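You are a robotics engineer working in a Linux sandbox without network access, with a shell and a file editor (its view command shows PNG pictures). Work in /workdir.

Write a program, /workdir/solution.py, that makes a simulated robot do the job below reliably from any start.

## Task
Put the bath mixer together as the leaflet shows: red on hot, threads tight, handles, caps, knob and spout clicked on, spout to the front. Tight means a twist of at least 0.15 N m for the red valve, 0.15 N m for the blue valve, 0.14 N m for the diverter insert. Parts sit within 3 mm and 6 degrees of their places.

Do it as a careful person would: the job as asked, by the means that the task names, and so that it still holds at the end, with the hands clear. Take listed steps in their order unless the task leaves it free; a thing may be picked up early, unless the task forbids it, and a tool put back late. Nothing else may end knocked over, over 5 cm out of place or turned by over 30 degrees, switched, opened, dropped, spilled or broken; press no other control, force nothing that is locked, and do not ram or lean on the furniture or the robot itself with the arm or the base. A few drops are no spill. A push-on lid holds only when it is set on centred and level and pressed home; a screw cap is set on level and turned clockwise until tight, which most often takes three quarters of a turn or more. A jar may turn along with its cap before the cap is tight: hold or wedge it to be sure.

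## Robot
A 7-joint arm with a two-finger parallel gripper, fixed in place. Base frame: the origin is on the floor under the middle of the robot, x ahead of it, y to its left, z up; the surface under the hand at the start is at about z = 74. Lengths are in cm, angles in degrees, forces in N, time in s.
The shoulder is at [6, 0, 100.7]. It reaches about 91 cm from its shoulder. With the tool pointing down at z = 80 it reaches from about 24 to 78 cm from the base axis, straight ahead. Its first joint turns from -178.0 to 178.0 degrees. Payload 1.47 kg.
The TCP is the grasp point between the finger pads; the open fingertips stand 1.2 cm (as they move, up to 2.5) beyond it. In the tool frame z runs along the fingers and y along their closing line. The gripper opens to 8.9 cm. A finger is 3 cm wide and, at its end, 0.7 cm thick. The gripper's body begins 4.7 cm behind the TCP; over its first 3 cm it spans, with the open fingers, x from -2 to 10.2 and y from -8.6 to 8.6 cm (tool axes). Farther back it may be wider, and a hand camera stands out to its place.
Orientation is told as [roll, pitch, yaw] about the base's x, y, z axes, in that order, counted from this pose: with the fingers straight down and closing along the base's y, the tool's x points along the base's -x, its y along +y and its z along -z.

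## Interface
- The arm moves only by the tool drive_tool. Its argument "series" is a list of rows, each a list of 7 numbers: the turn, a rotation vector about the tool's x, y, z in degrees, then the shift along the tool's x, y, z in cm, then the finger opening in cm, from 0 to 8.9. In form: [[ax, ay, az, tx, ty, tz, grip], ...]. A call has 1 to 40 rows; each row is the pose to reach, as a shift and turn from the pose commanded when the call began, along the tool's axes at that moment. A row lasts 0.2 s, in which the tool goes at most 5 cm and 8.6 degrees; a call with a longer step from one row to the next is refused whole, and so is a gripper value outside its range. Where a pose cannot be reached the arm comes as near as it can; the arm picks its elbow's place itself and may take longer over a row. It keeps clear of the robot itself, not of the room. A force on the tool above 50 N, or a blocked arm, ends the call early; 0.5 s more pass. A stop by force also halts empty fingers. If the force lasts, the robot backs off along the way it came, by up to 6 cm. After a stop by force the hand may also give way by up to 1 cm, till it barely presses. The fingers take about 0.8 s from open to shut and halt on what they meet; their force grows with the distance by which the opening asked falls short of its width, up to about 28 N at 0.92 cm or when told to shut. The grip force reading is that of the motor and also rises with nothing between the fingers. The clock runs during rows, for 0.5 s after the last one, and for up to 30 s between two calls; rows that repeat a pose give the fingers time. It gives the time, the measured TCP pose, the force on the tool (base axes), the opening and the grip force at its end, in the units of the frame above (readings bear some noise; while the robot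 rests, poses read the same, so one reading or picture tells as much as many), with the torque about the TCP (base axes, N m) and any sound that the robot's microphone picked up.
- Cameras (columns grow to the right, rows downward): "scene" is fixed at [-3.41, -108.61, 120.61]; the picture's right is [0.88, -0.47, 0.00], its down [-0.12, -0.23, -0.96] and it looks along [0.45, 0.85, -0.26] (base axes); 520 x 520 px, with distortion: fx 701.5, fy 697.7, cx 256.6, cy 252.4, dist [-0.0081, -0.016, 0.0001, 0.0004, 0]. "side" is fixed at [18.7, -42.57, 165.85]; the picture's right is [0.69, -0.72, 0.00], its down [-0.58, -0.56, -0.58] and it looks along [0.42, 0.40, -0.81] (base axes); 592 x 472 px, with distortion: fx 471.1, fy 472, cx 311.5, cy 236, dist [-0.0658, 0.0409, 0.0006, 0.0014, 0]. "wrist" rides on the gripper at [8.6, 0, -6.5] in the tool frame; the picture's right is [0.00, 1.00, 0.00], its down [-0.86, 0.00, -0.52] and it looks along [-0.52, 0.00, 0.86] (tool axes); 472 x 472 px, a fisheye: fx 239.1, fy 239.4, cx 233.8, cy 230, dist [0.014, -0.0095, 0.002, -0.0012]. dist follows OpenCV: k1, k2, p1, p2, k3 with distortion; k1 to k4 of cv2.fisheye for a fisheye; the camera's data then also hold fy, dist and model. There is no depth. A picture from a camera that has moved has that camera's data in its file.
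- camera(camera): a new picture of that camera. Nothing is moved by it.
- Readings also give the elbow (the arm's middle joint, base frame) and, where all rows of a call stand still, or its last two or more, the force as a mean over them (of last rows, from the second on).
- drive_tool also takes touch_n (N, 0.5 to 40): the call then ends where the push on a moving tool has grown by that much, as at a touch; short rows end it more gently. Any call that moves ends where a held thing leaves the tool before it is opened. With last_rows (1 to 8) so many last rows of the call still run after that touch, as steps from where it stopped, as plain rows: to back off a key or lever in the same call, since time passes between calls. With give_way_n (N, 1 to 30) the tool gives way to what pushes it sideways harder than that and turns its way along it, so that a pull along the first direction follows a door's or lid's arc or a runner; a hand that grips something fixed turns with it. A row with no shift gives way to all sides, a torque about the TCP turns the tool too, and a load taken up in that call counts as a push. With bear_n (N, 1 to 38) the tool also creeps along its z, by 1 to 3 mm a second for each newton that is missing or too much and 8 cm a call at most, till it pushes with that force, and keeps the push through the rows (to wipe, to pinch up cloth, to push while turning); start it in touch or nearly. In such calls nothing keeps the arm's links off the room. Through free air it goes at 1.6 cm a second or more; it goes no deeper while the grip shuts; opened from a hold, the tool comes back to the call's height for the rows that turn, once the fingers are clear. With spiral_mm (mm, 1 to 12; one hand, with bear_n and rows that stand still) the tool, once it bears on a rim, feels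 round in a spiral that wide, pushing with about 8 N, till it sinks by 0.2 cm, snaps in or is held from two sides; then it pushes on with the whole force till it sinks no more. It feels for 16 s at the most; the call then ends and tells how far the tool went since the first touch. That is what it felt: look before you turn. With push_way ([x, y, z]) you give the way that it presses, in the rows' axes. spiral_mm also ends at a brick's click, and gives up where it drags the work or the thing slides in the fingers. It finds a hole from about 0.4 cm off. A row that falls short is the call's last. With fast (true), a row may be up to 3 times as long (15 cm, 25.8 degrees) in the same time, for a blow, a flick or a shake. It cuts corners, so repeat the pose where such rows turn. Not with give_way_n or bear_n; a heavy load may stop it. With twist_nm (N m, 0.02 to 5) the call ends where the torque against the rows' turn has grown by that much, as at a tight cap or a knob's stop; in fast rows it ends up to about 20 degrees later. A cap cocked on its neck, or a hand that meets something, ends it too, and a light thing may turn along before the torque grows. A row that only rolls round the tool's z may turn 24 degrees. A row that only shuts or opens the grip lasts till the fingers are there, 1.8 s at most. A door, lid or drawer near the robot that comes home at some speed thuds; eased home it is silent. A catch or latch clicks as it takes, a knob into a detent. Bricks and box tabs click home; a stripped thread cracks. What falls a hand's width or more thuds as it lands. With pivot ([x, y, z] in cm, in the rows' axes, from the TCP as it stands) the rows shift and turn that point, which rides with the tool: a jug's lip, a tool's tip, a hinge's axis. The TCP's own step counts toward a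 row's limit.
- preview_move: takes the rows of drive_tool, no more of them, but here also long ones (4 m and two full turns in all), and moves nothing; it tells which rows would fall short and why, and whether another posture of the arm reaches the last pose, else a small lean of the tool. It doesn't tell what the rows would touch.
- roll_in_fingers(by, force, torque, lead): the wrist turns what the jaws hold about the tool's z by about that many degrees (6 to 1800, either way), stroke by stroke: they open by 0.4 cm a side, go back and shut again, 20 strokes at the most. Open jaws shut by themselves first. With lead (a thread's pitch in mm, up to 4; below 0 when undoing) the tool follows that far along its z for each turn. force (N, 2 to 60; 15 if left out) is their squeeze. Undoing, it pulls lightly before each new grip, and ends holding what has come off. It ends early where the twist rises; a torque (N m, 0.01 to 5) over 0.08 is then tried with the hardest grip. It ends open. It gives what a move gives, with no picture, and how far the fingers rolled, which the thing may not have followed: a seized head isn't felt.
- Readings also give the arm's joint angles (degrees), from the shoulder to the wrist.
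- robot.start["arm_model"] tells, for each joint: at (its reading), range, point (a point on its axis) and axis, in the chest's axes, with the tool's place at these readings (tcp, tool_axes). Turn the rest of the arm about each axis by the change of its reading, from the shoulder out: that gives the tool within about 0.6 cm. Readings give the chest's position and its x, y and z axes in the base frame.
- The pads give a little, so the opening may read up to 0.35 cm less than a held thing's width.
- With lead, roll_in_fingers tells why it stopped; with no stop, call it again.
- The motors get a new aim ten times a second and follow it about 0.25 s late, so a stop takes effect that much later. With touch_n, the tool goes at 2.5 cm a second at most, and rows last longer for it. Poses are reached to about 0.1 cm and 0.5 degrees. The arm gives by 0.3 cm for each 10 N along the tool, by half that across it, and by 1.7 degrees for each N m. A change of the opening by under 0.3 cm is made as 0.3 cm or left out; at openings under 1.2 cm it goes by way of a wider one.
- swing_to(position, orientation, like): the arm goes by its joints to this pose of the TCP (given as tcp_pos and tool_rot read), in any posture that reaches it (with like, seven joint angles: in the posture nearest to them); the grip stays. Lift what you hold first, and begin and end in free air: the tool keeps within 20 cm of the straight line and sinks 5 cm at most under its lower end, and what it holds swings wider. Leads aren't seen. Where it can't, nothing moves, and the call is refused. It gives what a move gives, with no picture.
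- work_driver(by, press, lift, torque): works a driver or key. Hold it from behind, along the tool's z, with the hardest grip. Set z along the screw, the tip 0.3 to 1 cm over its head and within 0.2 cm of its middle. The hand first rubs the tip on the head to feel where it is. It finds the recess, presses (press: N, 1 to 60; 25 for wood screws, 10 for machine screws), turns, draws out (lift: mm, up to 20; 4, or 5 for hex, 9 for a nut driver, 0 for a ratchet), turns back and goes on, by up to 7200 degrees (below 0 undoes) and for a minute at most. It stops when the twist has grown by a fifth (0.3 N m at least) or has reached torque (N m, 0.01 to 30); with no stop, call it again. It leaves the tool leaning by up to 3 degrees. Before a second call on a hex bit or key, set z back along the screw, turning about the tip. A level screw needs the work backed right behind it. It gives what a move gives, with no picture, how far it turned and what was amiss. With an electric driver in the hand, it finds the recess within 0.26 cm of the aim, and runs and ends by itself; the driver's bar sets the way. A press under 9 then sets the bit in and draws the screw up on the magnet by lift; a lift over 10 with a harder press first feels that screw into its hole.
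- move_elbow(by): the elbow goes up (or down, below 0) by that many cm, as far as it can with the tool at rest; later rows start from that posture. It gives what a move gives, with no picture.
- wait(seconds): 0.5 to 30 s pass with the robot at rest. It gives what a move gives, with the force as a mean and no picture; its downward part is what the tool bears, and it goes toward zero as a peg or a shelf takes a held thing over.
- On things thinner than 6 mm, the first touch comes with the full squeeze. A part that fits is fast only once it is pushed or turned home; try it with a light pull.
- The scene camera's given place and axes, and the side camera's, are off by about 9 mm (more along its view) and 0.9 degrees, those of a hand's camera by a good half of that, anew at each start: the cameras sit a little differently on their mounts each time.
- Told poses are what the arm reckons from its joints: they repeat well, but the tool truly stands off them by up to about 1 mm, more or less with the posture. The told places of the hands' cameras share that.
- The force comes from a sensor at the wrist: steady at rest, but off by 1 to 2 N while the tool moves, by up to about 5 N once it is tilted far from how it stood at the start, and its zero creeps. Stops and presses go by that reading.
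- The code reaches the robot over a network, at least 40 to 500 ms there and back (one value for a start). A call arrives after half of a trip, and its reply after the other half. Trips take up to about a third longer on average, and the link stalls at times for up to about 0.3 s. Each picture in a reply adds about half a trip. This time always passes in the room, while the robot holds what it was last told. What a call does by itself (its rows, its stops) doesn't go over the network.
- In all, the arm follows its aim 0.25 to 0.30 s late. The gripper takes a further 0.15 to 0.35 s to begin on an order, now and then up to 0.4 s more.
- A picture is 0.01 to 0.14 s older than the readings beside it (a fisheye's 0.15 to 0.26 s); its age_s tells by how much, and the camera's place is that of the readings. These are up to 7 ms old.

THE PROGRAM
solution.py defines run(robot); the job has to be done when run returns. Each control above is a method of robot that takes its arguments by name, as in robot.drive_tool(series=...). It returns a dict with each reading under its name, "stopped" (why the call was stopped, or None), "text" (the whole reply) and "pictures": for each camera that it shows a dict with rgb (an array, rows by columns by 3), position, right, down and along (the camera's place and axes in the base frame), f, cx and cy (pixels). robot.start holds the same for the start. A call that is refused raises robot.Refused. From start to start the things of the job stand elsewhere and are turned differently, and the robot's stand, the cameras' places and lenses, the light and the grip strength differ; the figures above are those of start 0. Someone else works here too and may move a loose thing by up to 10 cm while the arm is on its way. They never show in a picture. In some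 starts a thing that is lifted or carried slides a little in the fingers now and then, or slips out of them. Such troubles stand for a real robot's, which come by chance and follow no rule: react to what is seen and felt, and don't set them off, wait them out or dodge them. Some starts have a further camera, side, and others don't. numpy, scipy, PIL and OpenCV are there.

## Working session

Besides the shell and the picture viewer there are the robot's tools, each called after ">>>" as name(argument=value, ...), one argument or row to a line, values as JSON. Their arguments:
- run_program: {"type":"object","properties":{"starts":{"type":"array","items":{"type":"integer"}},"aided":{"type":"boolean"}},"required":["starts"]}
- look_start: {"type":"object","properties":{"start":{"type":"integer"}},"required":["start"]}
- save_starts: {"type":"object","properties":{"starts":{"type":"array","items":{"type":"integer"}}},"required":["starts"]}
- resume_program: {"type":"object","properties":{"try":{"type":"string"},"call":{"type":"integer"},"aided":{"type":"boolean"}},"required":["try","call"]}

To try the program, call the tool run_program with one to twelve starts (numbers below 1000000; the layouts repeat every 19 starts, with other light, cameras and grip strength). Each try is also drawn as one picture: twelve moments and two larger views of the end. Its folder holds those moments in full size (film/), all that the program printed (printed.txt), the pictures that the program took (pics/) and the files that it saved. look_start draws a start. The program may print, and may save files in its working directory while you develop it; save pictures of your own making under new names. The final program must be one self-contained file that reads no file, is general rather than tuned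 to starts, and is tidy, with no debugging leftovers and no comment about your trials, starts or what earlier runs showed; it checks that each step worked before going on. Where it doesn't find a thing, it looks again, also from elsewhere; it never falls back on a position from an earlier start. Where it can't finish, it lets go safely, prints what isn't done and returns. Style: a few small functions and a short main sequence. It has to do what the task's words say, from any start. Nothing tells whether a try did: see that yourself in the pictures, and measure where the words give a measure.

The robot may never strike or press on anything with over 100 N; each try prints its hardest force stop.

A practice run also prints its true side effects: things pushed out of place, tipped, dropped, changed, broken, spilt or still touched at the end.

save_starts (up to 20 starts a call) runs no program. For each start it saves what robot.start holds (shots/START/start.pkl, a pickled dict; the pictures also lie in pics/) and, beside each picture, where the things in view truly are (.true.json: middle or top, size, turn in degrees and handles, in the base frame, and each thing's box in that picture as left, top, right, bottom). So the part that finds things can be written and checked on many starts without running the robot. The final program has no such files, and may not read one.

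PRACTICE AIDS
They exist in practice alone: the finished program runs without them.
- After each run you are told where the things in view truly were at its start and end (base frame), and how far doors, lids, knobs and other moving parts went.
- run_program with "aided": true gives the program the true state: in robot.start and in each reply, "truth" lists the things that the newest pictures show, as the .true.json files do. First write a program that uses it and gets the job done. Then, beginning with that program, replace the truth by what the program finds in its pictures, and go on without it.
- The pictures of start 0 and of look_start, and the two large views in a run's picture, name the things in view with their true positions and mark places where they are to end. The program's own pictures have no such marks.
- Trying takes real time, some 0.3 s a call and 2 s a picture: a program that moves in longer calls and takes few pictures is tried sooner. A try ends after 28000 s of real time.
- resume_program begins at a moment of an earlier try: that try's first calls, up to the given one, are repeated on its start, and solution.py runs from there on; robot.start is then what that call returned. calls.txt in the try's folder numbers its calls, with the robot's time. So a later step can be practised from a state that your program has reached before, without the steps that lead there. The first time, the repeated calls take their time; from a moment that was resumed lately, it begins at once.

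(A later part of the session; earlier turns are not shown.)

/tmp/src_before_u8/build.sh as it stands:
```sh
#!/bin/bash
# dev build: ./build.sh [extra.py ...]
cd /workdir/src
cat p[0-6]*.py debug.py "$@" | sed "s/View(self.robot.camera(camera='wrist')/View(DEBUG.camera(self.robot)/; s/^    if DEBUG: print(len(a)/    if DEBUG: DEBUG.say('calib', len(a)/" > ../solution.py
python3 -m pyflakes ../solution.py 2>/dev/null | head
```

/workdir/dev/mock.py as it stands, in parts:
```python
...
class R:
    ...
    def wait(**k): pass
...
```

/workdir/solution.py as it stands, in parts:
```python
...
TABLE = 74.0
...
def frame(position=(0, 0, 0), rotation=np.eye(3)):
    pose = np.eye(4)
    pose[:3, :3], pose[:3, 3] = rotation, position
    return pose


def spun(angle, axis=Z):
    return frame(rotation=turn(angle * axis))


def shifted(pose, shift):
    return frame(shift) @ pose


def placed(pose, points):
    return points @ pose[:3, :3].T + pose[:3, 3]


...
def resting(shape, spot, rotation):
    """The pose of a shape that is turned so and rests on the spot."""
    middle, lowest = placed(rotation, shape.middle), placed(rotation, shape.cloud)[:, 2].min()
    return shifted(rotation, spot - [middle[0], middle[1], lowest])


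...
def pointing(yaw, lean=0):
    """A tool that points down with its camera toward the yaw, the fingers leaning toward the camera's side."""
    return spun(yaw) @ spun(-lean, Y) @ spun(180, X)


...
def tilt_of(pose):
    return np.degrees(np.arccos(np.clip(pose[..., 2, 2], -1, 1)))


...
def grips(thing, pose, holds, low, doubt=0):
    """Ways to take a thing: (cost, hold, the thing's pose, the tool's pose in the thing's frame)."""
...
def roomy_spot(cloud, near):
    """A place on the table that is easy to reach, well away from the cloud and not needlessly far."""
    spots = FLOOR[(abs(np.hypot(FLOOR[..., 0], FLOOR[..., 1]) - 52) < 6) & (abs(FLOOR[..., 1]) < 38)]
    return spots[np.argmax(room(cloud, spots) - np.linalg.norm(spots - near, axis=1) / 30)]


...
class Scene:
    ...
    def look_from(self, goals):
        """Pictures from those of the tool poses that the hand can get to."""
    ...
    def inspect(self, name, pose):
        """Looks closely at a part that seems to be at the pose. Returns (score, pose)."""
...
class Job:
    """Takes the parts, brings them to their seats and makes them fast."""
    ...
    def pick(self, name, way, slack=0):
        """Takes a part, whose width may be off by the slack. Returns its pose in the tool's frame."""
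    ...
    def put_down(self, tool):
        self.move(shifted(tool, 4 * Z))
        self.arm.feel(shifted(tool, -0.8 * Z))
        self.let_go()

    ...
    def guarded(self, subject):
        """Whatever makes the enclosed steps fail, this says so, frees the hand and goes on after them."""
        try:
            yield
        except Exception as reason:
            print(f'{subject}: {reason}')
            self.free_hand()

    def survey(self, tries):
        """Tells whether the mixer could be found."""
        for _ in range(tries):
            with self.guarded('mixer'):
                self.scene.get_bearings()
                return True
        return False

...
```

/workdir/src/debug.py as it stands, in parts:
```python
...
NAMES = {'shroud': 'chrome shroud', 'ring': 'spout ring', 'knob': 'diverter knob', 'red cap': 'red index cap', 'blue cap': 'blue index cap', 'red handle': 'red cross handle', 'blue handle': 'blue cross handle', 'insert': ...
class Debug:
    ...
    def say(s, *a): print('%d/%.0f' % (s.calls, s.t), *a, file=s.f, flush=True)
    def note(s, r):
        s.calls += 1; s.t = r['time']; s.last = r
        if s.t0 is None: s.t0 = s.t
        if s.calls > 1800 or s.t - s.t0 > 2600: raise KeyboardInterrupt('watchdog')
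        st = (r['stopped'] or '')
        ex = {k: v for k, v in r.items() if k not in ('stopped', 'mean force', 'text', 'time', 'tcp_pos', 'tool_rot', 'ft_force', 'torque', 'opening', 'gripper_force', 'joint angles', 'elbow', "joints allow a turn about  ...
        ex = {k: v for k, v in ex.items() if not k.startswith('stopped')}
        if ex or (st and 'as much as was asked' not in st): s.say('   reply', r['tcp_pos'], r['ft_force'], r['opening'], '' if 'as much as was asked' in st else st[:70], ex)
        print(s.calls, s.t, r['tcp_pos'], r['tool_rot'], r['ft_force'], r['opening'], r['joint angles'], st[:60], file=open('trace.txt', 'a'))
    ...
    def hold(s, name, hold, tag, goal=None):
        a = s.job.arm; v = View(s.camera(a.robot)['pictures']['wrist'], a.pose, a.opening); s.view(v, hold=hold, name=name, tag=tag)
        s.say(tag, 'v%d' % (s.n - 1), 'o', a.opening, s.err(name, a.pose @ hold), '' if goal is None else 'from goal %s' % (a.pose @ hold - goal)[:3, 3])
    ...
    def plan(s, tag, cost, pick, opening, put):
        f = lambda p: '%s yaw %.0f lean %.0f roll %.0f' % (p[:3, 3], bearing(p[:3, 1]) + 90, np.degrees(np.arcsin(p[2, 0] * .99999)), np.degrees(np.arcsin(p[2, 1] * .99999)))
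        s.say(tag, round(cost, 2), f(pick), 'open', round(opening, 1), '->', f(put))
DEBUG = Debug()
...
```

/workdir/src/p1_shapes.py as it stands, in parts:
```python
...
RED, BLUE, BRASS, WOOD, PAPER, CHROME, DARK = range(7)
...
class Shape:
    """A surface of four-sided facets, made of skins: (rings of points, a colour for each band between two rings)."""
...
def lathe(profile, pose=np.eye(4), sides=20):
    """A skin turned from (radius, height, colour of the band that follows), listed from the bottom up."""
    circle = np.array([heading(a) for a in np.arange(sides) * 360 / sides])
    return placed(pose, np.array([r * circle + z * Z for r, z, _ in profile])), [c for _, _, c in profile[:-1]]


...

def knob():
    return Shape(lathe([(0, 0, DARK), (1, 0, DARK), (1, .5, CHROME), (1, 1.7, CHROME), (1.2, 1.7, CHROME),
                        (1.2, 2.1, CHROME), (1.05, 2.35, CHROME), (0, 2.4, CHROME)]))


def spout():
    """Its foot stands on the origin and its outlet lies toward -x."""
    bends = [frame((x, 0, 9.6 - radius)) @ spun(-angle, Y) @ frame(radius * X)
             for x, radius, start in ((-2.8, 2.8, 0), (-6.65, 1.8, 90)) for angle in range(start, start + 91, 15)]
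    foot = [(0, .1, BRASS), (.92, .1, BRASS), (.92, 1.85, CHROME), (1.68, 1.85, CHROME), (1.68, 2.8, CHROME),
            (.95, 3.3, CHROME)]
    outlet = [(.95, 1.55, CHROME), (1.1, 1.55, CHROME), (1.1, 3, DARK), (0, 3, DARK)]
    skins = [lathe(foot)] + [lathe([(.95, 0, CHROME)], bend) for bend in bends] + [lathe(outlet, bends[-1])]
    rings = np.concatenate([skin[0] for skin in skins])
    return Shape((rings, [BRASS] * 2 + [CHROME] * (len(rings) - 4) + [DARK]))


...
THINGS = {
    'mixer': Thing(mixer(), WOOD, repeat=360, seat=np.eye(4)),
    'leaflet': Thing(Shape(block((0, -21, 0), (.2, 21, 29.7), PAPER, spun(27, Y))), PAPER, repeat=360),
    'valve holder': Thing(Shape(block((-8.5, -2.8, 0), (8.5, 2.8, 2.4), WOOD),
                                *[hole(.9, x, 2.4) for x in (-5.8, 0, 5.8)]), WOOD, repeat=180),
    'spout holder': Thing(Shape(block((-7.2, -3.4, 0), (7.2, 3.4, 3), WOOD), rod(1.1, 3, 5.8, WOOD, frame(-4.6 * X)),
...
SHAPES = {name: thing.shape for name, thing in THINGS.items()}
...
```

```bash
cd /workdir; python3 - <<'E'
p='src/p1_shapes.py'; s=open(p).read()
old=s[s.index('def knob():'):s.index('def spout():')]
new='''def knob():
    return Shape(lathe([(0, .6, DARK), (.32, .6, DARK), (.32, 0, CHROME), (1, 0, CHROME), (1, .45, DARK),
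                        (.92, .7, CHROME), (1.03, 1.5, CHROME), (1.2, 1.8, CHROME), (1.2, 2.1, CHROME),
                        (1.15, 2.2, CHROME), (0, 2.4, CHROME)]))


'''
open(p,'w').write(s.replace(old,new))
p='src/debug.py'; s=open(p).read()
open(p,'w').write(s.replace("s.calls > 1800 or s.t - s.t0 > 2600","s.calls > 3000 or s.t - s.t0 > 5000"))
E
cat > dev/flip.py <<'E'


def true_tilt(name, pose):
    c = placed(pose, SHAPES[name].middle); T = [x for x in DEBUG.truth if x['name'] == NAMES.get(name, name)]
    return min(T, key=lambda x: np.linalg.norm(c - x['centre'])) if T else None


def turn_over(job, name):
    scene, thing = job.scene, THINGS[name]
    for _ in range(3):
        pose, cloud = scene.known[name], scene.cloud(name)
        now = tilt_of(pose)
        if now > 170:
            return
        spot = roomy_spot(cloud, pose[:3, 3])
        goals = [((180 - tilt) / 4, shifted(spun(yaw) @ resting(thing.shape, np.zeros(3), spun(tilt, Y) @ spun(spin)), spot))
                 for tilt in np.arange(90, 181, 7.5) if tilt > now + 30 for yaw in range(0, 360, 15) for spin in range(0, 360, 45 if thing.repeat else 180)]
        ways = grips(thing, pose, thing.holds, -99) + grips(thing, pose, thing.grabs, -99, 3)
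        way = plan(job.arm, thing.shape, ways, goals, cloud, cloud)
        if way.grip is None:
            DEBUG.say('no way to flip', name); return
        DEBUG.say('FLIP', name, round(now), '->', round(tilt_of(way.goal)))
        job.put_down(way.goal @ np.linalg.inv(job.pick(name, way, way.hold.width / 6)))
        score, pose = scene.inspect(name, way.goal)
        x = true_tilt(name, pose)
        DEBUG.say('FLIPPED', name, 'score %.2f' % score, 'est', round(tilt_of(pose)), 'true', x and (x['tilt'], x['centre']))
        scene.known[name] = pose
        if x and (x['tilt'] > 170 or name == 'ring' and x['tilt'] < 10):
            scene.known[name] = resting(thing.shape, np.array([*x['centre'][:2], TABLE]), spun(180, Y)); return


_job_run = run
def run(robot):
    job = Job(robot); DEBUG.job = job
    job.survey(1)
    for name in FLIPS:
        with job.guarded('flip ' + name):
            turn_over(job, name)
    job.scene.look_from([frame((45, 10, 100)) @ pointing(0)])
    DEBUG.say('======== JOB')
    robot.start = {**robot.start, **robot.wait(seconds=0.5)}
    _job_run(robot)
E
echo "FLIPS = ['knob', 'red cap', 'blue handle', 'red shroud', 'ring']" > dev/flips.py
src/build.sh ../dev/flip.py ../dev/flips.py; cat lg.sh; python3 -c "import ast;ast.parse(open('solution.py').read())"
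```

```text
#!/bin/bash
# lg.sh dir [from-regex] [n]
grep -v " found \| calib \|reply.* {.hardest press[^,]*,[^,]*}$" /workdir/runs/$1/log.txt | sed "s/stopped in row [0-9]*: the force on the tool changed.*tool got//; s/'stopped in row [0-9]*': '[^']*',* *//" | grep -v "reply.* {}$" | sed 's/true-est/e/; s/  */ /g' | cut -c1-200 | awk -v p="${2:-.}" 'f||$0~p{f=1;print}' | head -${3:-400}
```

>>> run_program(
  starts=[215,221,224,229],
  aided=true,
)

```text
start 215: the program ran to its end; ended at 2660 s after 1334 calls; force stops 0; side effects: none; picture: runs/042_start215/film.png
truly, at the start (base frame, cm): chrome shroud middle [74.8, 29.9, 75.1], turned 32.0 degrees; chrome shroud middle [45.9, 8.1, 75.1], turned 158.0 degrees; spout ring middle [43.0, -20.3, 74.5], turned -158.0 degrees; red valve middle [48.4, 17.8, 75.2], turned 177.0 degrees; blue valve middle [48.2, 27.1, 75.2], turned -28.0 degrees; red cross handle middle [52.7, -40.6, 75.3], turned -100.0 degrees; blue cross handle middle [69.5, -43.7, 75.3], turned -51.0 degrees; red index cap middle [46.6, -9.0, 74.8], turned 11.0 degrees; blue index cap middle [54.8, -23.9, 74.8], turned 56.0 degrees; diverter insert middle [57.0, 34.3, 75.2], turned -17.0 degrees; diverter knob middle [59.1, 26.1, 75.2], turned -91.0 degrees; swan spout middle [58.0, -31.4, 80.5], turned -91.0 degrees; valve holder middle [59.0, 9.0, 75.2], turned -90.0 degrees
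truly, at the end (base frame, cm): chrome shroud middle [62.0, -3.4, 83.9], turned 31.0 degrees; chrome shroud middle [62.1, -18.4, 83.9], turned -88.0 degrees; spout ring middle [61.9, -10.9, 82.3], turned 90.0 degrees; red valve middle [62.0, -3.5, 83.9], turned 139.0 degrees; blue valve middle [62.0, -18.5, 83.9], turned 171.0 degrees; red cross handle middle [62.0, -3.5, 86.5], turned -90.0 degrees; blue cross handle middle [62.0, -18.5, 86.5], turned 90.0 degrees; red index cap middle [62.0, -3.5, 88.2], turned 148.0 degrees; blue index cap middle [62.0, -18.5, 88.1], turned -33.0 degrees; diverter insert middle [66.6, -11.0, 83.6], turned -177.0 degrees; diverter knob middle [66.6, -11.0, 85.6], turned 35.0 degrees; swan spout middle [58.0, -11.0, 86.5], turned -90.0 degrees; valve holder middle [59.0, 9.0, 75.2], turned -90.0 degrees; spout holder middle [58.2, -31.4, 76.9], turned -91.0 degrees; leaflet middle [91.1, -10.9, 87.3], turned -79.0 degrees
blue shroud: it slipped out of the fingers
blue handle: it slipped out of the fingers
ring: it slipped out of the fingers
knob: it would not go on
The mixer is put together.

start 221: the program ran to its end; ended at 2285 s after 1094 calls; force stops 0; side effects: none; picture: runs/042_start221/film.png
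truly, at the start (base frame, cm): chrome shroud middle [40.2, 13.5, 75.1], turned -87.0 degrees; chrome shroud middle [46.0, 21.2, 75.1], turned -57.0 degrees; spout ring middle [42.7, -13.0, 74.5], turned 70.0 degrees; red valve middle [67.6, 31.9, 75.2], turned 153.0 degrees; blue valve middle [48.0, 7.9, 75.2], turned -27.0 degrees; red cross handle middle [46.1, -26.2, 75.3], turned -168.0 degrees; blue cross handle middle [68.3, -29.1, 75.3], turned -84.0 degrees; red index cap middle [51.9, -3.4, 74.8], turned 137.0 degrees; blue index cap middle [51.8, -12.0, 74.8], turned 76.0 degrees; diverter insert middle [74.5, 19.3, 75.2], turned -44.0 degrees; diverter knob middle [46.9, 27.0, 75.2], turned -180.0 degrees; swan spout middle [59.3, -19.8, 78.6], turned 2.0 degrees; valve holder middle [59.0, 19.0, 75.2], turned -90.0 degrees
truly, at the end (base frame, cm): 
flip red cap: it is not where it was seen
blue shroud: it slipped out of the fingers
red handle: it slipped out of the fingers
The mixer is put together.

start 224: the program ran to its end; ended at 2418 s after 1184 calls; force stops 0; side effects: none; picture: runs/042_start224/film.png
truly, at the start (base frame, cm): chrome shroud middle [39.5, 23.1, 75.1], turned -56.0 degrees; chrome shroud middle [52.0, 8.6, 75.1], turned -21.0 degrees; spout ring middle [40.7, 13.5, 74.5], turned -8.0 degrees; red valve middle [52.6, 17.3, 75.2], turned -11.0 degrees; blue valve middle [47.3, 31.0, 75.2], turned -155.0 degrees; red cross handle middle [53.3, -27.7, 75.3], turned -62.0 degrees; blue cross handle middle [67.7, -27.2, 75.3], turned -59.0 degrees; red index cap middle [51.1, 2.8, 74.8], turned -66.0 degrees; blue index cap middle [41.3, -2.5, 74.8], turned -105.0 degrees; diverter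 insert middle [44.6, 6.8, 75.2], turned -53.0 degrees; diverter knob middle [53.7, 45.9, 75.2], turned -73.0 degrees; swan spout middle [61.6, -14.1, 80.5], turned -90.0 degrees; spout holder middle [61.8, -14.1, 76.9], turned -90.0 degrees
truly, at the end (base frame, cm): chrome shroud middle [62.0, 11.5, 83.9], turned -42.0 degrees; chrome shroud middle [62.0, -3.5, 83.9], turned 105.0 degrees; spout ring middle [62.0, 4.1, 82.3], turned 86.0 degrees; red valve middle [62.0, 11.5, 83.9], turned 45.0 degrees; blue valve middle [62.0, -3.5, 83.9], turned -164.0 degrees; red cross handle middle [62.0, 11.5, 86.5], turned 91.0 degrees; blue cross handle middle [62.0, -3.5, 86.5], turned -89.0 degrees; red index cap middle [62.0, 11.5, 88.1], turned 29.0 degrees; blue index cap middle [62.0, -3.5, 88.1], turned -104.0 degrees; diverter insert middle [66.6, 4.0, 83.6], turned -178.0 degrees; diverter knob middle [66.6, 4.0, 85.6], turned -170.0 degrees; swan spout middle [58.0, 4.0, 86.5], turned -90.0 degrees; spout holder middle [61.8, -14.1, 76.9], turned -90.0 degrees; valve holder middle [59.0, 24.0, 75.2], turned -90.0 degrees; leaflet middle [87.9, -7.4, 87.3], turned -84.0 degrees
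red valve: it is not where it was seen
The mixer is put together.

start 229: the program ran to its end; ended at 2558 s after 1167 calls; force stops 0; side effects: none; picture: runs/042_start229/film.png
truly, at the start (base frame, cm): chrome shroud middle [45.1, 18.3, 75.1], turned -48.0 degrees; chrome shroud middle [62.6, 31.8, 75.1], turned 178.0 degrees; spout ring middle [76.8, 17.7, 74.5], turned -141.0 degrees; red valve middle [77.7, 5.0, 75.2], turned -90.0 degrees; blue valve middle [77.3, -7.9, 75.2], turned 168.0 degrees; red cross handle middle [42.2, -36.6, 75.3], turned -82.0 degrees; blue cross handle middle [55.2, -42.7, 75.3], turned -84.0 degrees; red index cap middle [45.0, -13.6, 74.8], turned 173.0 degrees; blue index cap middle [51.4, -26.3, 74.8], turned -102.0 degrees; diverter insert middle [64.7, 5.4, 75.2], turned -19.0 degrees; diverter knob middle [51.4, -5.8, 75.2], turned -9.0 degrees; swan spout middle [64.6, -30.4, 80.5], turned -83.0 degrees; valve holder middle [53.1, 5.9, 75.2], turned -68.0 degrees
truly, at the end (base frame, cm): 
flip red shroud: it slipped out of the fingers
flip ring: it slipped out of the fingers
insert: it slipped out of the fingers
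blue shroud: the fingers did not get it
blue shroud: it is not where it was seen
blue shroud: it was not found
blue shroud: it is not where it was seen
blue shroud: it was not found
blue shroud: it is not where it was seen
Not done: blue shroud, red handle, blue handle, red cap, blue cap, ring, knob, spout
```

```bash
cd /workdir; for s in 215 221 224 229; do echo "== $s"; grep -E "FLIP|no way|!!!!|======== JOB" runs/042_start$s/log.txt | cut -c1-150; grep -E " found (knob|red cap|blue handle|red shroud|blue shroud|ring)" runs/042_start$s/log.txt | sed -n 7,12p | cut -c1-150; done
```

```text
== 215
53/67 FLIP knob 0 -> 90
87/146 FLIPPED knob score 0.95 est 83 true (84, [42.2, 37.8, 75.1])
87/146 FLIP knob 83 -> 165
120/200 FLIPPED knob score 0.78 est 180 true (180, [41.9, 37.2, 75.2])
120/200 FLIP red cap 0 -> 90
153/276 FLIPPED red cap score 0.75 est 90 true (90, [45.5, -8.5, 75.1])
153/276 FLIP red cap 90 -> 172
186/336 FLIPPED red cap score 0.63 est 180 true (180, [45.1, -6.9, 74.8])
186/336 FLIP blue handle 0 -> 90
222/420 FLIPPED blue handle score 0.86 est 0 true (0, [42.3, -39.7, 75.3])
222/420 FLIP blue handle 0 -> 90
256/499 FLIPPED blue handle score 0.86 est 0 true (0, [42.2, -39.8, 75.3])
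256/499 FLIP blue handle 0 -> 90
289/577 FLIPPED blue handle score 0.87 est 0 true (0, [42.4, -39.9, 75.3])
289/577 FLIP red shroud 0 -> 90
322/659 FLIPPED red shroud score 0.96 est 90 true (90, [40.0, 24.1, 76.1])
322/659 FLIP red shroud 90 -> 172
354/721 FLIPPED red shroud score 0.68 est 180 true None
354/721 FLIP ring 0 -> 90
387/797 FLIPPED ring score 0.99 est 90 true None
387/797 FLIP ring 90 -> 172
420/859 FLIPPED ring score 1.19 est 179 true None
424/868 ======== JOB
674/1582 !!!! Setback('it slipped out of the fingers')
840/1872 !!!! Setback('it slipped out of the fingers')
1063/2237 !!!! Setback('it slipped out of the fingers')
1154/2385 !!!! Setback('it would not go on')
477/936 found red cap 0.82 [45.06 -6.84 74.8 ] tilt 180 
477/936 found red shroud 0.79 [74.8  29.91 75.1 ] tilt 0 
477/936 found blue handle 0.71 [ 42.29 -39.88  75.3 ] tilt 0 
477/936 found blue shroud 0.83 [40.18 24.08 75.1 ] tilt 180 
477/936 found ring 1.22 [ 43.29 -16.83  74.5 ] tilt 0 
477/936 found knob 0.76 [41.87 37.34 75.19] tilt 0 
== 221
53/68 FLIP knob 0 -> 90
85/145 FLIPPED knob score 0.95 est 83 true (84, [48.1, 32.0, 75.1])
85/145 FLIP knob 83 -> 165
117/200 FLIPPED knob score 0.83 est 180 true (180, [47.6, 32.4, 75.2])
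117/200 FLIP red cap 0 -> 90
148/276 FLIPPED red cap score 0.94 est 0 true (0, [38.9, -36.1, 74.8])
148/276 FLIP red cap 0 -> 90
181/353 FLIPPED red cap score 0.07 est 90 true (90, [39.7, -32.6, 75.1])
181/353 FLIP red cap 90 -> 172
184/369 !!!! Setback('it is not where it was seen')
186/372 FLIP blue handle 0 -> 90
219/451 FLIPPED blue handle score 0.81 est 0 true (0, [42.3, 40.1, 75.3])
219/451 FLIP blue handle 0 -> 90
252/529 FLIPPED blue handle score 0.81 est 0 true (0, [42.3, 39.9, 75.3])
252/529 FLIP blue handle 0 -> 90
285/608 FLIPPED blue handle score 0.82 est 0 true (0, [42.1, 39.9, 75.3])
285/608 FLIP red shroud 0 -> 90
317/688 FLIPPED red shroud score 0.95 est 90 true (90, [40.1, 28.4, 76.1])
317/688 FLIP red shroud 90 -> 180
350/753 FLIPPED red shroud score 0.74 est 180 true (180, [39.4, 28.1, 75.1])
350/753 FLIP ring 0 -> 90
383/833 FLIPPED ring score 0.89 est 90 true (90, [46.0, -3.5, 76.0])
383/833 FLIP ring 90 -> 172
416/894 FLIPPED ring score 1.18 est 0 true (180, [46.2, -3.9, 74.5])
420/903 ======== JOB
640/1569 !!!! Setback('it slipped out of the fingers')
722/1709 !!!! Setback('it slipped out of the fingers')
473/973 found red cap 0.56 [ 39.94 -32.7   75.15] tilt 90 true-est [-0.24  0.1  -0.05] tilt 90 yaw -133.0
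473/973 found red shroud 0.87 [46.08 21.07 75.1 ] tilt 0 true-est [-0.08  0.13  0.  ] tilt 0 yaw -57.0
473/973 found blue handle 0.54 [42.14 39.84 75.3 ] tilt 0 true-est [-0.04  0.06  0.  ] tilt 0 yaw 88.0
473/973 found blue shroud 0.83 [39.62 27.97 75.1 ] tilt 180 true-est [-0.22  0.13 -0.  ] tilt 180 yaw -57.0
473/973 found ring 1.24 [46.25 -3.99 74.5 ] tilt 0 true-est [-0.05  0.09  0.  ] tilt 180 yaw -62.0
473/973 found knob 0.93 [47.71 32.29 75.19] tilt 180 true-est [-0.11  0.11  0.01] tilt 180 yaw 48.0
== 224
53/64 FLIP knob 0 -> 90
88/145 FLIPPED knob score 1.06 est 83 true (84, [40.2, -29.6, 75.1])
88/145 FLIP knob 83 -> 165
120/199 FLIPPED knob score 0.94 est 180 true (180, [40.2, -30.3, 75.2])
120/199 FLIP red cap 0 -> 90
151/272 FLIPPED red cap score 0.76 est 90 true (90, [41.5, -20.3, 75.1])
151/272 FLIP red cap 90 -> 172
185/333 FLIPPED red cap score 0.67 est 177 true (180, [41.3, -20.4, 74.8])
185/333 FLIP blue handle 0 -> 90
219/412 FLIPPED blue handle score 0.82 est 0 true (0, [45.7, -40.2, 75.3])
219/412 FLIP blue handle 0 -> 90
253/490 FLIPPED blue handle score 0.83 est 0 true (0, [45.6, -40.4, 75.3])
253/490 FLIP blue handle 0 -> 90
287/569 FLIPPED blue handle score 0.81 est 0 true (0, [45.7, -40.4, 75.3])
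287/569 FLIP red shroud 0 -> 90
320/647 FLIPPED red shroud score 1.00 est 90 true (90, [39.9, 37.6, 76.1])
320/647 FLIP red shroud 90 -> 180
354/709 FLIPPED red shroud score 0.75 est 180 true (180, [40.0, 37.4, 75.1])
354/709 FLIP ring 0 -> 90
387/788 FLIPPED ring score 0.94 est 90 true (90, [43.5, 15.4, 76.0])
387/788 FLIP ring 90 -> 172
420/848 FLIPPED ring score 1.25 est 0 true (180, [43.7, 15.3, 74.5])
424/857 ======== JOB
483/961 !!!! Setback('it is not where it was seen')
477/924 found red cap 0.78 [ 41.29 -20.35  74.8 ] tilt 180 true-est [ 0.01 -0.05  0.  ] tilt 180 yaw 120.0
477/924 found red shroud 0.86 [39.52 23.22 75.1 ] tilt 0 true-est [-0.02 -0.12  0.  ] tilt 0 yaw -56.0
477/924 found blue handle 0.65 [ 45.7  -40.31  75.3 ] tilt 0 true-est [ 0.   -0.09  0.  ] tilt 0 yaw -15.0
477/924 found blue shroud 0.79 [40.01 37.37 75.1 ] tilt 180 true-est [-0.01  0.03 -0.  ] tilt 180 yaw -90.0
477/924 found ring 1.15 [43.73 15.41 74.5 ] tilt 0 true-est [-0.03 -0.11  0.  ] tilt 180 yaw 40.0
477/924 found knob 0.88 [ 40.24 -30.25  75.19] tilt 180 true-est [-0.04 -0.05  0.01] tilt 180 yaw -22.0
== 229
53/70 FLIP knob 0 -> 90
86/149 FLIPPED knob score 0.98 est 83 true (84, [50.6, 28.0, 75.1])
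86/149 FLIP knob 83 -> 165
118/209 FLIPPED knob score 0.80 est 180 true (180, [50.4, 28.0, 75.2])
118/209 FLIP red cap 0 -> 90
151/288 FLIPPED red cap score 0.94 est 0 true (0, [38.6, -22.4, 74.8])
151/288 FLIP red cap 0 -> 90
183/370 FLIPPED red cap score 0.94 est 0 true (0, [38.4, -22.4, 74.8])
183/370 FLIP red cap 0 -> 90
216/450 FLIPPED red cap score 0.77 est 90 true (90, [40.2, -23.1, 75.1])
216/450 FLIP blue handle 0 -> 90
249/531 FLIPPED blue handle score 0.83 est 0 true (0, [42.3, 30.8, 75.3])
249/531 FLIP blue handle 0 -> 90
282/612 FLIPPED blue handle score 0.83 est 0 true (0, [42.8, 32.8, 75.3])
282/612 FLIP blue handle 0 -> 90
315/693 FLIPPED blue handle score 0.84 est 0 true (0, [44.0, 35.3, 75.3])
315/693 FLIP red shroud 0 -> 90
346/772 FLIPPED red shroud score 0.98 est 90 true (90, [54.6, 19.0, 76.1])
346/772 FLIP red shroud 90 -> 180
358/809 !!!! Setback('it slipped out of the fingers')
360/812 FLIP ring 0 -> 90
393/891 FLIPPED ring score 0.87 est 90 true None
393/891 FLIP ring 90 -> 172
425/951 FLIPPED ring score 1.21 est 0 true None
425/951 FLIP ring 0 -> 90
442/1006 !!!! Setback('it slipped out of the fingers')
449/1016 ======== JOB
587/1472 !!!! Setback('it slipped out of the fingers')
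735/1798 !!!! Setback('the fingers did not get it')
823/1959 !!!! Setback('it is not where it was seen')
907/2111 !!!! Setback('it was not found')
994/2270 !!!! Setback('it is not where it was seen')
1064/2395 !!!! Setback('it was not found')
1152/2553 !!!! Setback('it is not where it was seen')
502/1090 found red cap 0.63 [ 40.22 -23.1   75.15] tilt 90 
502/1090 found red shroud 0.78 [45.13 18.28 75.1 ] tilt 0 
502/1090 found blue handle 0.64 [43.95 35.21 75.3 ] tilt 0 
502/1090 found blue shroud 0.49 [50.33 28.21 75.1 ] tilt 0 
502/1090 found ring 1.07 [50.26 19.35 74.5 ] tilt 0 
502/1090 found knob 0.58 [69.21 11.87 75.19] tilt 0 
```

```bash
cd /workdir; ./lg.sh 042_start229 "===== red shroud" 140
```

```text
700/1748 ===== red shroud
700/1748 plan 0.92 [45.13 18.28 76.73] yaw 0 lean 0 roll 0 open 5.7 -> [62. -3.48 85.53] yaw 0 lean 0 roll 0
704/1754 spot v154 0.9 moved [-0.04 -0.08 0. ] 
707/1758 spot v155 0.9 moved [-0.02 0.01 0. ] 
709/1760 gripped v156 o 4.01 
713/1765 above v157 o 4.01 
716/1770 touched v158 o 4.01 from goal [0.07 0.01 0.01]
724/1781 top 0.01 0
725/1783 press [ 0.3 -1.3 4.6] 0.0 0
727/1784 true []
727/1784 ===== blue shroud
727/1784 plan 0.93 [50.33 28.21 76.73] yaw 0 lean 0 roll 0 open 5.7 -> [ 62.03 -18.48 85.53] yaw -15 lean 0 roll 0
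730/1790 spot v159 0.33 moved [ 0.15 -0.51 0. ] 
733/1794 spot v160 0.52 moved [-0.13 0.45 0. ] 
735/1798 !!!! Setback('the fingers did not get it')
766/1839 guess blue shroud 0.8 [22.6 4.05 76.69] tilt 121 
779/1881 option blue shroud 0.26 [22.15 4.68 76.6 ] tilt 98 
779/1881 option blue shroud 0.38 [22.21 4.26 76.05] tilt 90 
779/1881 guess blue shroud 0.62 [68.44 12.51 74.98] tilt 178 
793/1903 option blue shroud 0.37 [68.42 12.52 75.04] tilt 180 
793/1903 option blue shroud 0.26 [68.43 12.56 76.04] tilt 0 
793/1903 guess blue shroud 0.52 [50.47 27.75 75.06] tilt 9 
806/1925 option blue shroud 0.18 [50.32 27.54 74.96] tilt 20 
806/1925 option blue shroud 0.28 [50.74 27.74 75.1 ] tilt 0 
806/1925 ===== blue shroud
820/1948 option blue shroud 0.34 [22.09 4.46 75.64] tilt 83 
820/1948 option blue shroud 0.37 [22.16 4.51 76.05] tilt 90 
820/1948 plan 7.06 [23.85 4.53 77.21] yaw 1 lean -30 roll 0 open 5.7 -> [ 60.9 -18.18 85.59] yaw -15 lean 60 roll 0
823/1959 spot v186 0.19 moved [-0.61 0.49 0. ] 
823/1959 !!!! Setback('it is not where it was seen')
853/2000 guess blue shroud 0.76 [22.58 4.09 76.74] tilt 122 
866/2043 option blue shroud 0.26 [23.07 4.01 77.04] tilt 122 
866/2043 option blue shroud 0.39 [22.22 3.78 76.05] tilt 90 
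866/2043 guess blue shroud 0.62 [68.5 12.51 74.99] tilt 178 
880/2066 option blue shroud 0.35 [68.45 12.52 75.09] tilt 179 
880/2066 option blue shroud 0.27 [68.67 12.82 76.15] tilt 0 
880/2066 guess blue shroud 0.51 [50.48 27.65 75.11] tilt 11 
893/2088 option blue shroud 0.18 [50.29 27.51 74.97] tilt 16 
893/2088 option blue shroud 0.28 [50.57 27.89 75.1 ] tilt 0 
893/2088 ===== blue shroud
907/2111 option blue shroud 0.29 [22.07 3.94 75.91] tilt 83 
907/2111 option blue shroud 0.34 [22.13 3.9 76.05] tilt 90 
907/2111 !!!! Setback('it was not found')
937/2156 guess blue shroud 0.8 [22.6 3.99 76.73] tilt 121 
950/2196 option blue shroud 0.22 [22.16 5.34 78.19] tilt 91 
950/2196 option blue shroud 0.38 [22.21 4.19 76.05] tilt 90 
950/2196 guess blue shroud 0.62 [68.48 12.54 74.91] tilt 178 
964/2218 option blue shroud 0.36 [68.46 12.49 75.04] tilt 179 
964/2218 option blue shroud 0.26 [68.73 12.11 76.69] tilt 130 
964/2218 guess blue shroud 0.51 [50.5 27.71 75.11] tilt 10 
977/2237 option blue shroud 0.19 [50.27 27.5 74.96] tilt 16 
977/2237 option blue shroud 0.28 [50.72 27.72 75.1 ] tilt 0 
977/2237 ===== blue shroud
991/2259 option blue shroud 0.33 [22.17 4.27 76.18] tilt 89 
991/2259 option blue shroud 0.38 [22.15 4.42 76.05] tilt 90 
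991/2259 plan 7.06 [23.85 4.44 77.21] yaw 1 lean -30 roll 0 open 5.7 -> [ 60.9 -18.18 85.59] yaw -15 lean 60 roll 0
994/2270 spot v237 0.21 moved [-0.56 0.6 0. ] 
994/2270 !!!! Setback('it is not where it was seen')
1024/2312 guess blue shroud 0.79 [22.64 4.23 76.8 ] tilt 121 
1037/2351 option blue shroud 0.25 [21.47 5.18 78.53] tilt 59 
1037/2351 option blue shroud 0.35 [22.24 4.36 76.05] tilt 90 
1037/2351 guess blue shroud 0.61 [68.48 12.51 74.98] tilt 178 
1051/2374 option blue shroud 0.34 [68.45 12.53 75.08] tilt 180 
1051/2374 option blue shroud 0.25 [68.75 12.25 76.15] tilt 0 
1051/2374 guess blue shroud 0.52 [50.5 27.73 75.06] tilt 8 
1064/2395 option blue shroud 0.15 [50.37 27.57 74.93] tilt 17 
1064/2395 option blue shroud 0.27 [50.72 27.74 75.1 ] tilt 0 
1064/2395 !!!! Setback('it was not found')
1095/2439 guess blue shroud 0.8 [22.59 3.97 76.69] tilt 121 
1108/2478 option blue shroud 0.24 [22.68 4.2 76.05] tilt 67 
1108/2478 option blue shroud 0.35 [22.21 3.97 76.05] tilt 90 
1108/2478 guess blue shroud 0.62 [68.5 12.5 74.94] tilt 179 
1122/2500 option blue shroud 0.32 [68.43 12.5 75.08] tilt 179 
1122/2500 option blue shroud 0.23 [68.62 12.23 76.8 ] tilt 130 
1122/2500 guess blue shroud 0.52 [50.5 27.72 75.1 ] tilt 8 
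1135/2519 option blue shroud 0.16 [50.3 27.52 74.94] tilt 16 
1135/2519 option blue shroud 0.28 [50.71 27.74 75.1 ] tilt 0 
1135/2519 ===== blue shroud
1149/2542 option blue shroud 0.28 [22.11 4.31 75.44] tilt 84 
1149/2542 option blue shroud 0.37 [22.16 3.9 76.05] tilt 90 
1149/2542 plan 7.06 [23.85 3.9 77.21] yaw -0 lean -30 roll 0 open 5.7 -> [ 60.9 -18.18 85.59] yaw -15 lean 60 roll 0
1152/2553 spot v284 0.19 moved [-0.67 0.78 0. ] 
1152/2553 !!!! Setback('it is not where it was seen')
```

View /workdir/runs/042_start229/film.png

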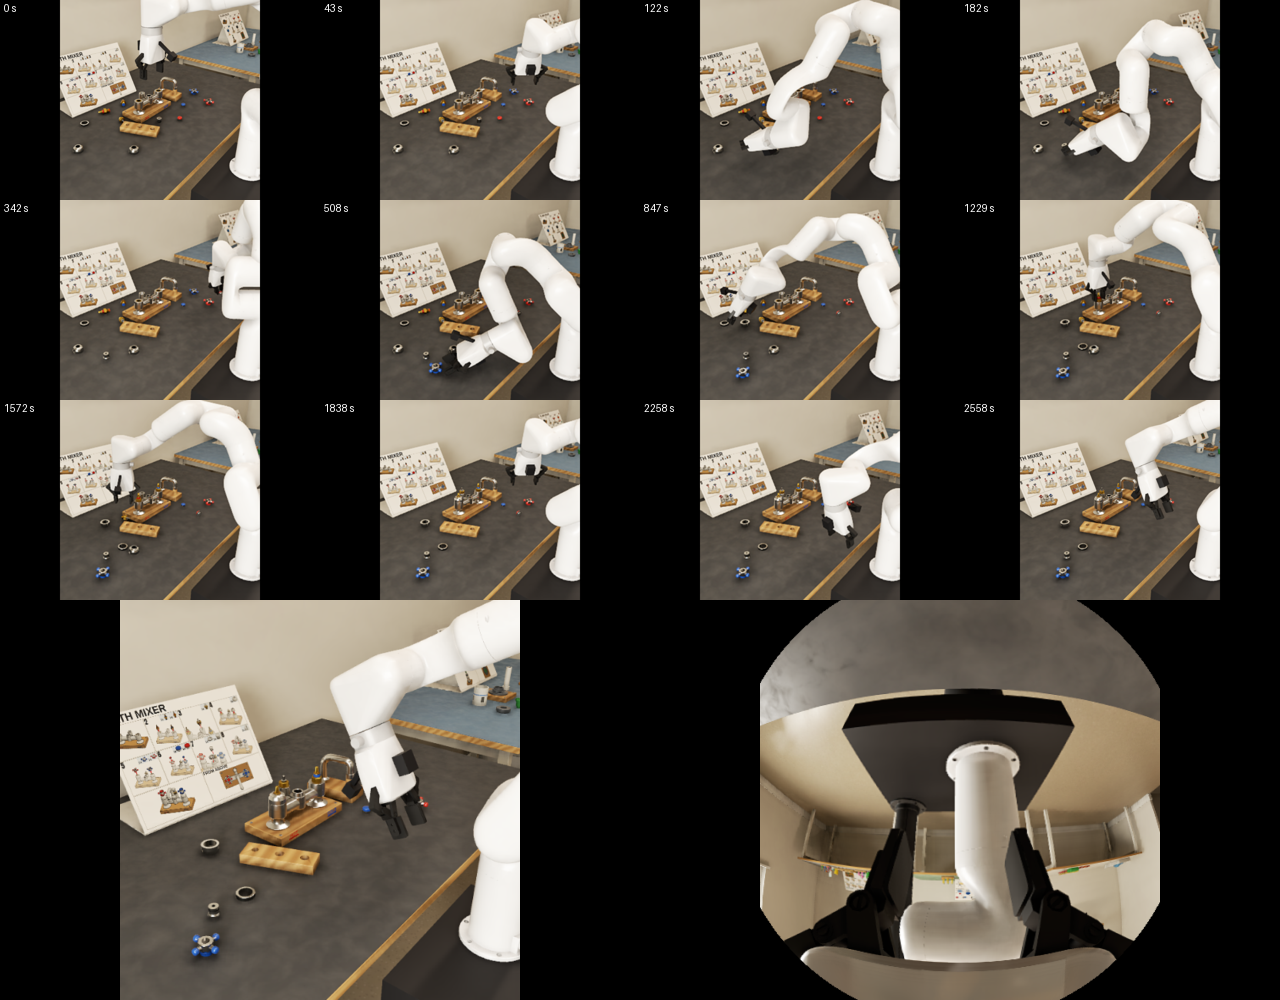

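```bash
cd /workdir; ./lg.sh 042_start215 "===== knob" 40; ./lg.sh 042_start221 "FLIP red cap 0" 30 | tail -22;  ./lg.sh 042_start229 "FLIP red shroud 90" 14; grep -c "true \[\]" runs/042_start*/log.txt; df -h /workdir /tmp | cat
```

```text
1134/2347 ===== knob
1134/2347 plan 0.06 [41.87 37.34 77.29] yaw 0 lean 0 roll 0 open 4.0 -> [ 66.57 -10.91 87.81] yaw -15 lean 0 roll 0
1139/2354 spot v248 0.64 moved [-0.03 -0.09 0. ] e [ 0.06 -0.05 0.01] tilt 180 yaw -29.0
1142/2357 spot v249 0.74 moved [-0.3 0.05 0. ] e [ 0.36 -0.09 0.01] tilt 180 yaw -29.0
1144/2359 gripped v250 o 2.12 e [0.06 0.02 0.01] tilt 179 yaw -29.0 
1148/2363 above v251 o 1.96 e [ 0.1 -0.07 -0.22] tilt 180 yaw -47.0 
1151/2366 touched v252 o 1.96 e [ 0.07 -0.02 -0.21] tilt 178 yaw -45.0 from goal [-0.04 0.02 1.3 ]
1152/2384 reply [66.6, -10.97, 89.1] [-4.2, 1.0, 10.9] 1.92 {'the tool went since the first touch': [0.01, -0.08, -0.01]}
1154/2385 spiralled v253 o 1.92 e [ 0.05 -0.04 -0.19] tilt 180 yaw -41.0 from goal [-0.02 -0.05 1.28]
1154/2385 !!!! Setback('it would not go on')
1192/2439 guess knob 0.79 [41.99 37.27 75.34] tilt 6 e [ 0.01 0.03 -0.14] tilt 180 yaw -25.0
1206/2476 option knob 0.72 [41.93 37.37 75.19] tilt 180 e [ 0.07 -0.07 0.01] tilt 180 yaw -25.0
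1206/2476 option knob 0.79 [41.94 37.36 75.19] tilt 180 e [ 0.06 -0.06 0.01] tilt 180 yaw -25.0
1206/2476 guess knob 0.39 [22.56 -4.75 76.16] tilt 63 e [19.44 42.05 -0.96] tilt 180 yaw -25.0
1206/2476 guess knob 0.29 [23.67 3.62 78.29] tilt 65 e [18.33 33.68 -3.09] tilt 180 yaw -25.0
1206/2476 ===== knob
1219/2494 option knob 0.74 [41.95 37.38 75.21] tilt 179 e [ 0.05 -0.08 -0.01] tilt 180 yaw -25.0
1219/2494 option knob 0.8 [41.95 37.35 75.19] tilt 180 e [ 0.05 -0.05 0.01] tilt 180 yaw -25.0
1219/2494 plan 17.46 [40.65 37.07 76.75] yaw 12 lean 60 roll 0 open 4.0 -> [41.22 36.15 76.54] yaw 240 lean -30 roll -0
1223/2519 spot v271 1.0 moved [-0.04 -0.03 0. ] e [ 0.09 -0.03 0.01] tilt 180 yaw -25.0
1226/2522 spot v272 1.0 moved [-0.02 -0. 0. ] e [ 0.11 -0.02 0.01] tilt 180 yaw -25.0
1228/2524 gripped v273 o 2.36 e [0.08 0.01 0.01] tilt 180 yaw -25.0 
1252/2558 option knob 0.9 [41.95 37.55 75.14] tilt 86 e [ 0.05 -0.05 -0.04] tilt 84 yaw 141.0
1252/2558 option knob 0.94 [41.98 37.58 75.14] tilt 83 e [ 0.02 -0.08 -0.04] tilt 84 yaw 141.0
1252/2558 plan 8.8 [42.94 39.12 77.11] yaw 58 lean -30 roll 0 open 4.0 -> [ 64.83 -10.9 87.76] yaw -0 lean 52 roll 0
1255/2570 spot v278 0.58 moved [0.17 0.2 0. ] e [-0.22 -0.23 -0.04] tilt 84 yaw 141.0
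1258/2573 spot v279 0.81 moved [-0.65 -0.31 0. ] e [ 0.34 0.15 -0.04] tilt 84 yaw 141.0
1260/2575 gripped v280 o 2.36 e [ 0.25 0.29 -0.03] tilt 84 yaw 138.0 
1266/2583 above v281 o 2.36 e [ 0.03 -0.02 0.39] tilt 3 yaw 36.0 
1269/2586 touched v282 o 2.36 e [-0.01 -0.07 0.41] tilt 2 yaw 36.0 from goal [ 0.05 -0.02 -0.32]
1276/2598 top 0.18 0
1280/2604 reply [66.56, -10.9, 89.25] [-0.5, 0.0, 13.7] 0.0 {'heard': 'snap'}
1281/2606 press [-1.4 0.1 15.1] 0.05 1
1283/2608 true [([66.6, -11.0, 85.6], 35.0, 0)]
1283/2608 ===== spout
1283/2608 plan 1.78 [ 57.48 -31.3 86. ] yaw -2 lean 0 roll 0 open 3.6 -> [ 57.47 -10.9 92.1 ] yaw -0 lean 0 roll 0
1287/2612 spot v283 0.83 moved [ 0. -0.07 0. ] e [-0.01 -0.05 -0.03] tilt 0 yaw -91.0
1290/2616 spot v284 0.79 moved [0.06 0.01 0. ] e [-0.08 -0.02 -0.03] tilt 0 yaw -91.0
1292/2617 gripped v285 o 2.01 e [-0.03 0.02 -0.03] tilt 0 yaw -93.0 
1297/2624 above v286 o 1.96 e [-0. -0.05 -0.08] tilt 0 yaw -90.0 
148/276 FLIPPED red cap score 0.94 est 0 true (0, [38.9, -36.1, 74.8])
148/276 FLIP red cap 0 -> 90
148/276 plan 29.93 [ 38.13 -35.34 76.78] yaw -47 lean 60 roll 0 open 3.9 -> [ 41.4 -38.9 76.34] yaw -45 lean -30 roll 0
153/313 spot v37 1.08 moved [-0.04 -0. 0. ] e [-0. 0.11 0. ] tilt 0 yaw -3.0
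156/317 spot v38 1.08 moved [-0.03 0.01 0. ] e [0.02 0.1 0. ] tilt 0 yaw -3.0
158/319 gripped v39 o 2.28 e [0.01 0.01 0.01] tilt 0 yaw -3.0 
172/342 NEW PLACE red index cap [39.7, -32.6, 75.1] tilt 90
181/353 option red cap -0.02 [ 38.47 -37.43 75.4 ] tilt 132 e [ 1.23 4.83 -0.3 ] tilt 90 yaw -133.0
181/353 option red cap 0.07 [ 39.13 -35.3 75.15] tilt 90 e [ 0.57 2.7 -0.05] tilt 90 yaw -133.0
181/353 FLIPPED red cap score 0.07 est 90 true (90, [39.7, -32.6, 75.1])
181/353 FLIP red cap 90 -> 172
181/353 plan 7.76 [ 38.83 -35.4 77.13] yaw 200 lean -30 roll -0 open 3.9 -> [ 38.64 -36.14 75.43] yaw -45 lean 52 roll 0
184/369 spot v44 0.13 moved [0.04 0.49 0. ] e [ 0.51 2.26 -0.05] tilt 90 yaw -133.0
184/369 !!!! Setback('it is not where it was seen')
186/372 FLIP blue handle 0 -> 90
186/372 plan 29.54 [ 68.04 -29.68 76.97] yaw 231 lean -30 roll 0 open 6.3 -> [38.82 36.32 76.94] yaw 45 lean 60 roll -0
189/406 spot v45 0.75 moved [-0.1 0.1 0. ] e [-0.03 0. 0. ] tilt 0 yaw -84.0
192/410 spot v46 0.66 moved [0.35 0.31 0. ] e [-0.38 -0.31 0. ] tilt 0 yaw -84.0
194/413 gripped v47 o 4.71 e [-0.29 -0.39 -0. ] tilt 0 yaw -84.0 
210/440 NEW PLACE blue cross handle [42.3, 40.1, 75.3] tilt 0
219/451 option blue handle 0.74 [42.39 40.06 75.32] tilt 2 e [-0.09 0.04 -0.02] tilt 0 yaw 93.0
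219/451 option blue handle 0.81 [42.37 40.03 75.3 ] tilt 0 e [-0.07 0.07 0. ] tilt 0 yaw 93.0
346/772 FLIP red shroud 90 -> 180
346/772 plan 6.46 [53.01 18.58 77.07] yaw 194 lean -30 roll -0 open 5.7 -> [53.78 18.78 76.75] yaw 45 lean 60 roll 0
350/794 spot v79 0.9 moved [-0.2 0. 0. ] e [0.2 0.02 0.05] tilt 90 yaw 105.0
353/798 spot v80 0.4 moved [ 0.2 -0.02 0. ] e [0. 0.03 0.05] tilt 90 yaw 105.0
355/800 gripped v81 o 4.03 e [ 0.21 0.08 -0.05] tilt 90 yaw 104.0 
358/809 !!!! Setback('it slipped out of the fingers')
360/812 FLIP ring 0 -> 90
360/812 plan 30.13 [75.86 18.57 76.74] yaw -45 lean 60 roll 0 open 5.5 -> [56.66 20.08 77.17] yaw 15 lean -30 roll 0
366/851 spot v82 1.18 moved [0.01 0. 0. ] 
369/854 spot v83 1.19 moved [-0.02 0.01 0. ] 
371/857 gripped v84 o 3.91 
393/891 option ring 0.81 [54.32 19.74 75.96] tilt 90 
393/891 option ring 0.87 [54.32 19.75 75.95] tilt 90 
393/891 FLIPPED ring score 0.87 est 90 true None
runs/042_start215/log.txt:4
runs/042_start221/log.txt:3
runs/042_start224/log.txt:0
runs/042_start229/log.txt:4
Filesystem      Size  Used Avail Use% Mounted on
/dev/vda        252G   11G   71G  14% /
/dev/vda        252G   11G   71G  14% /
```

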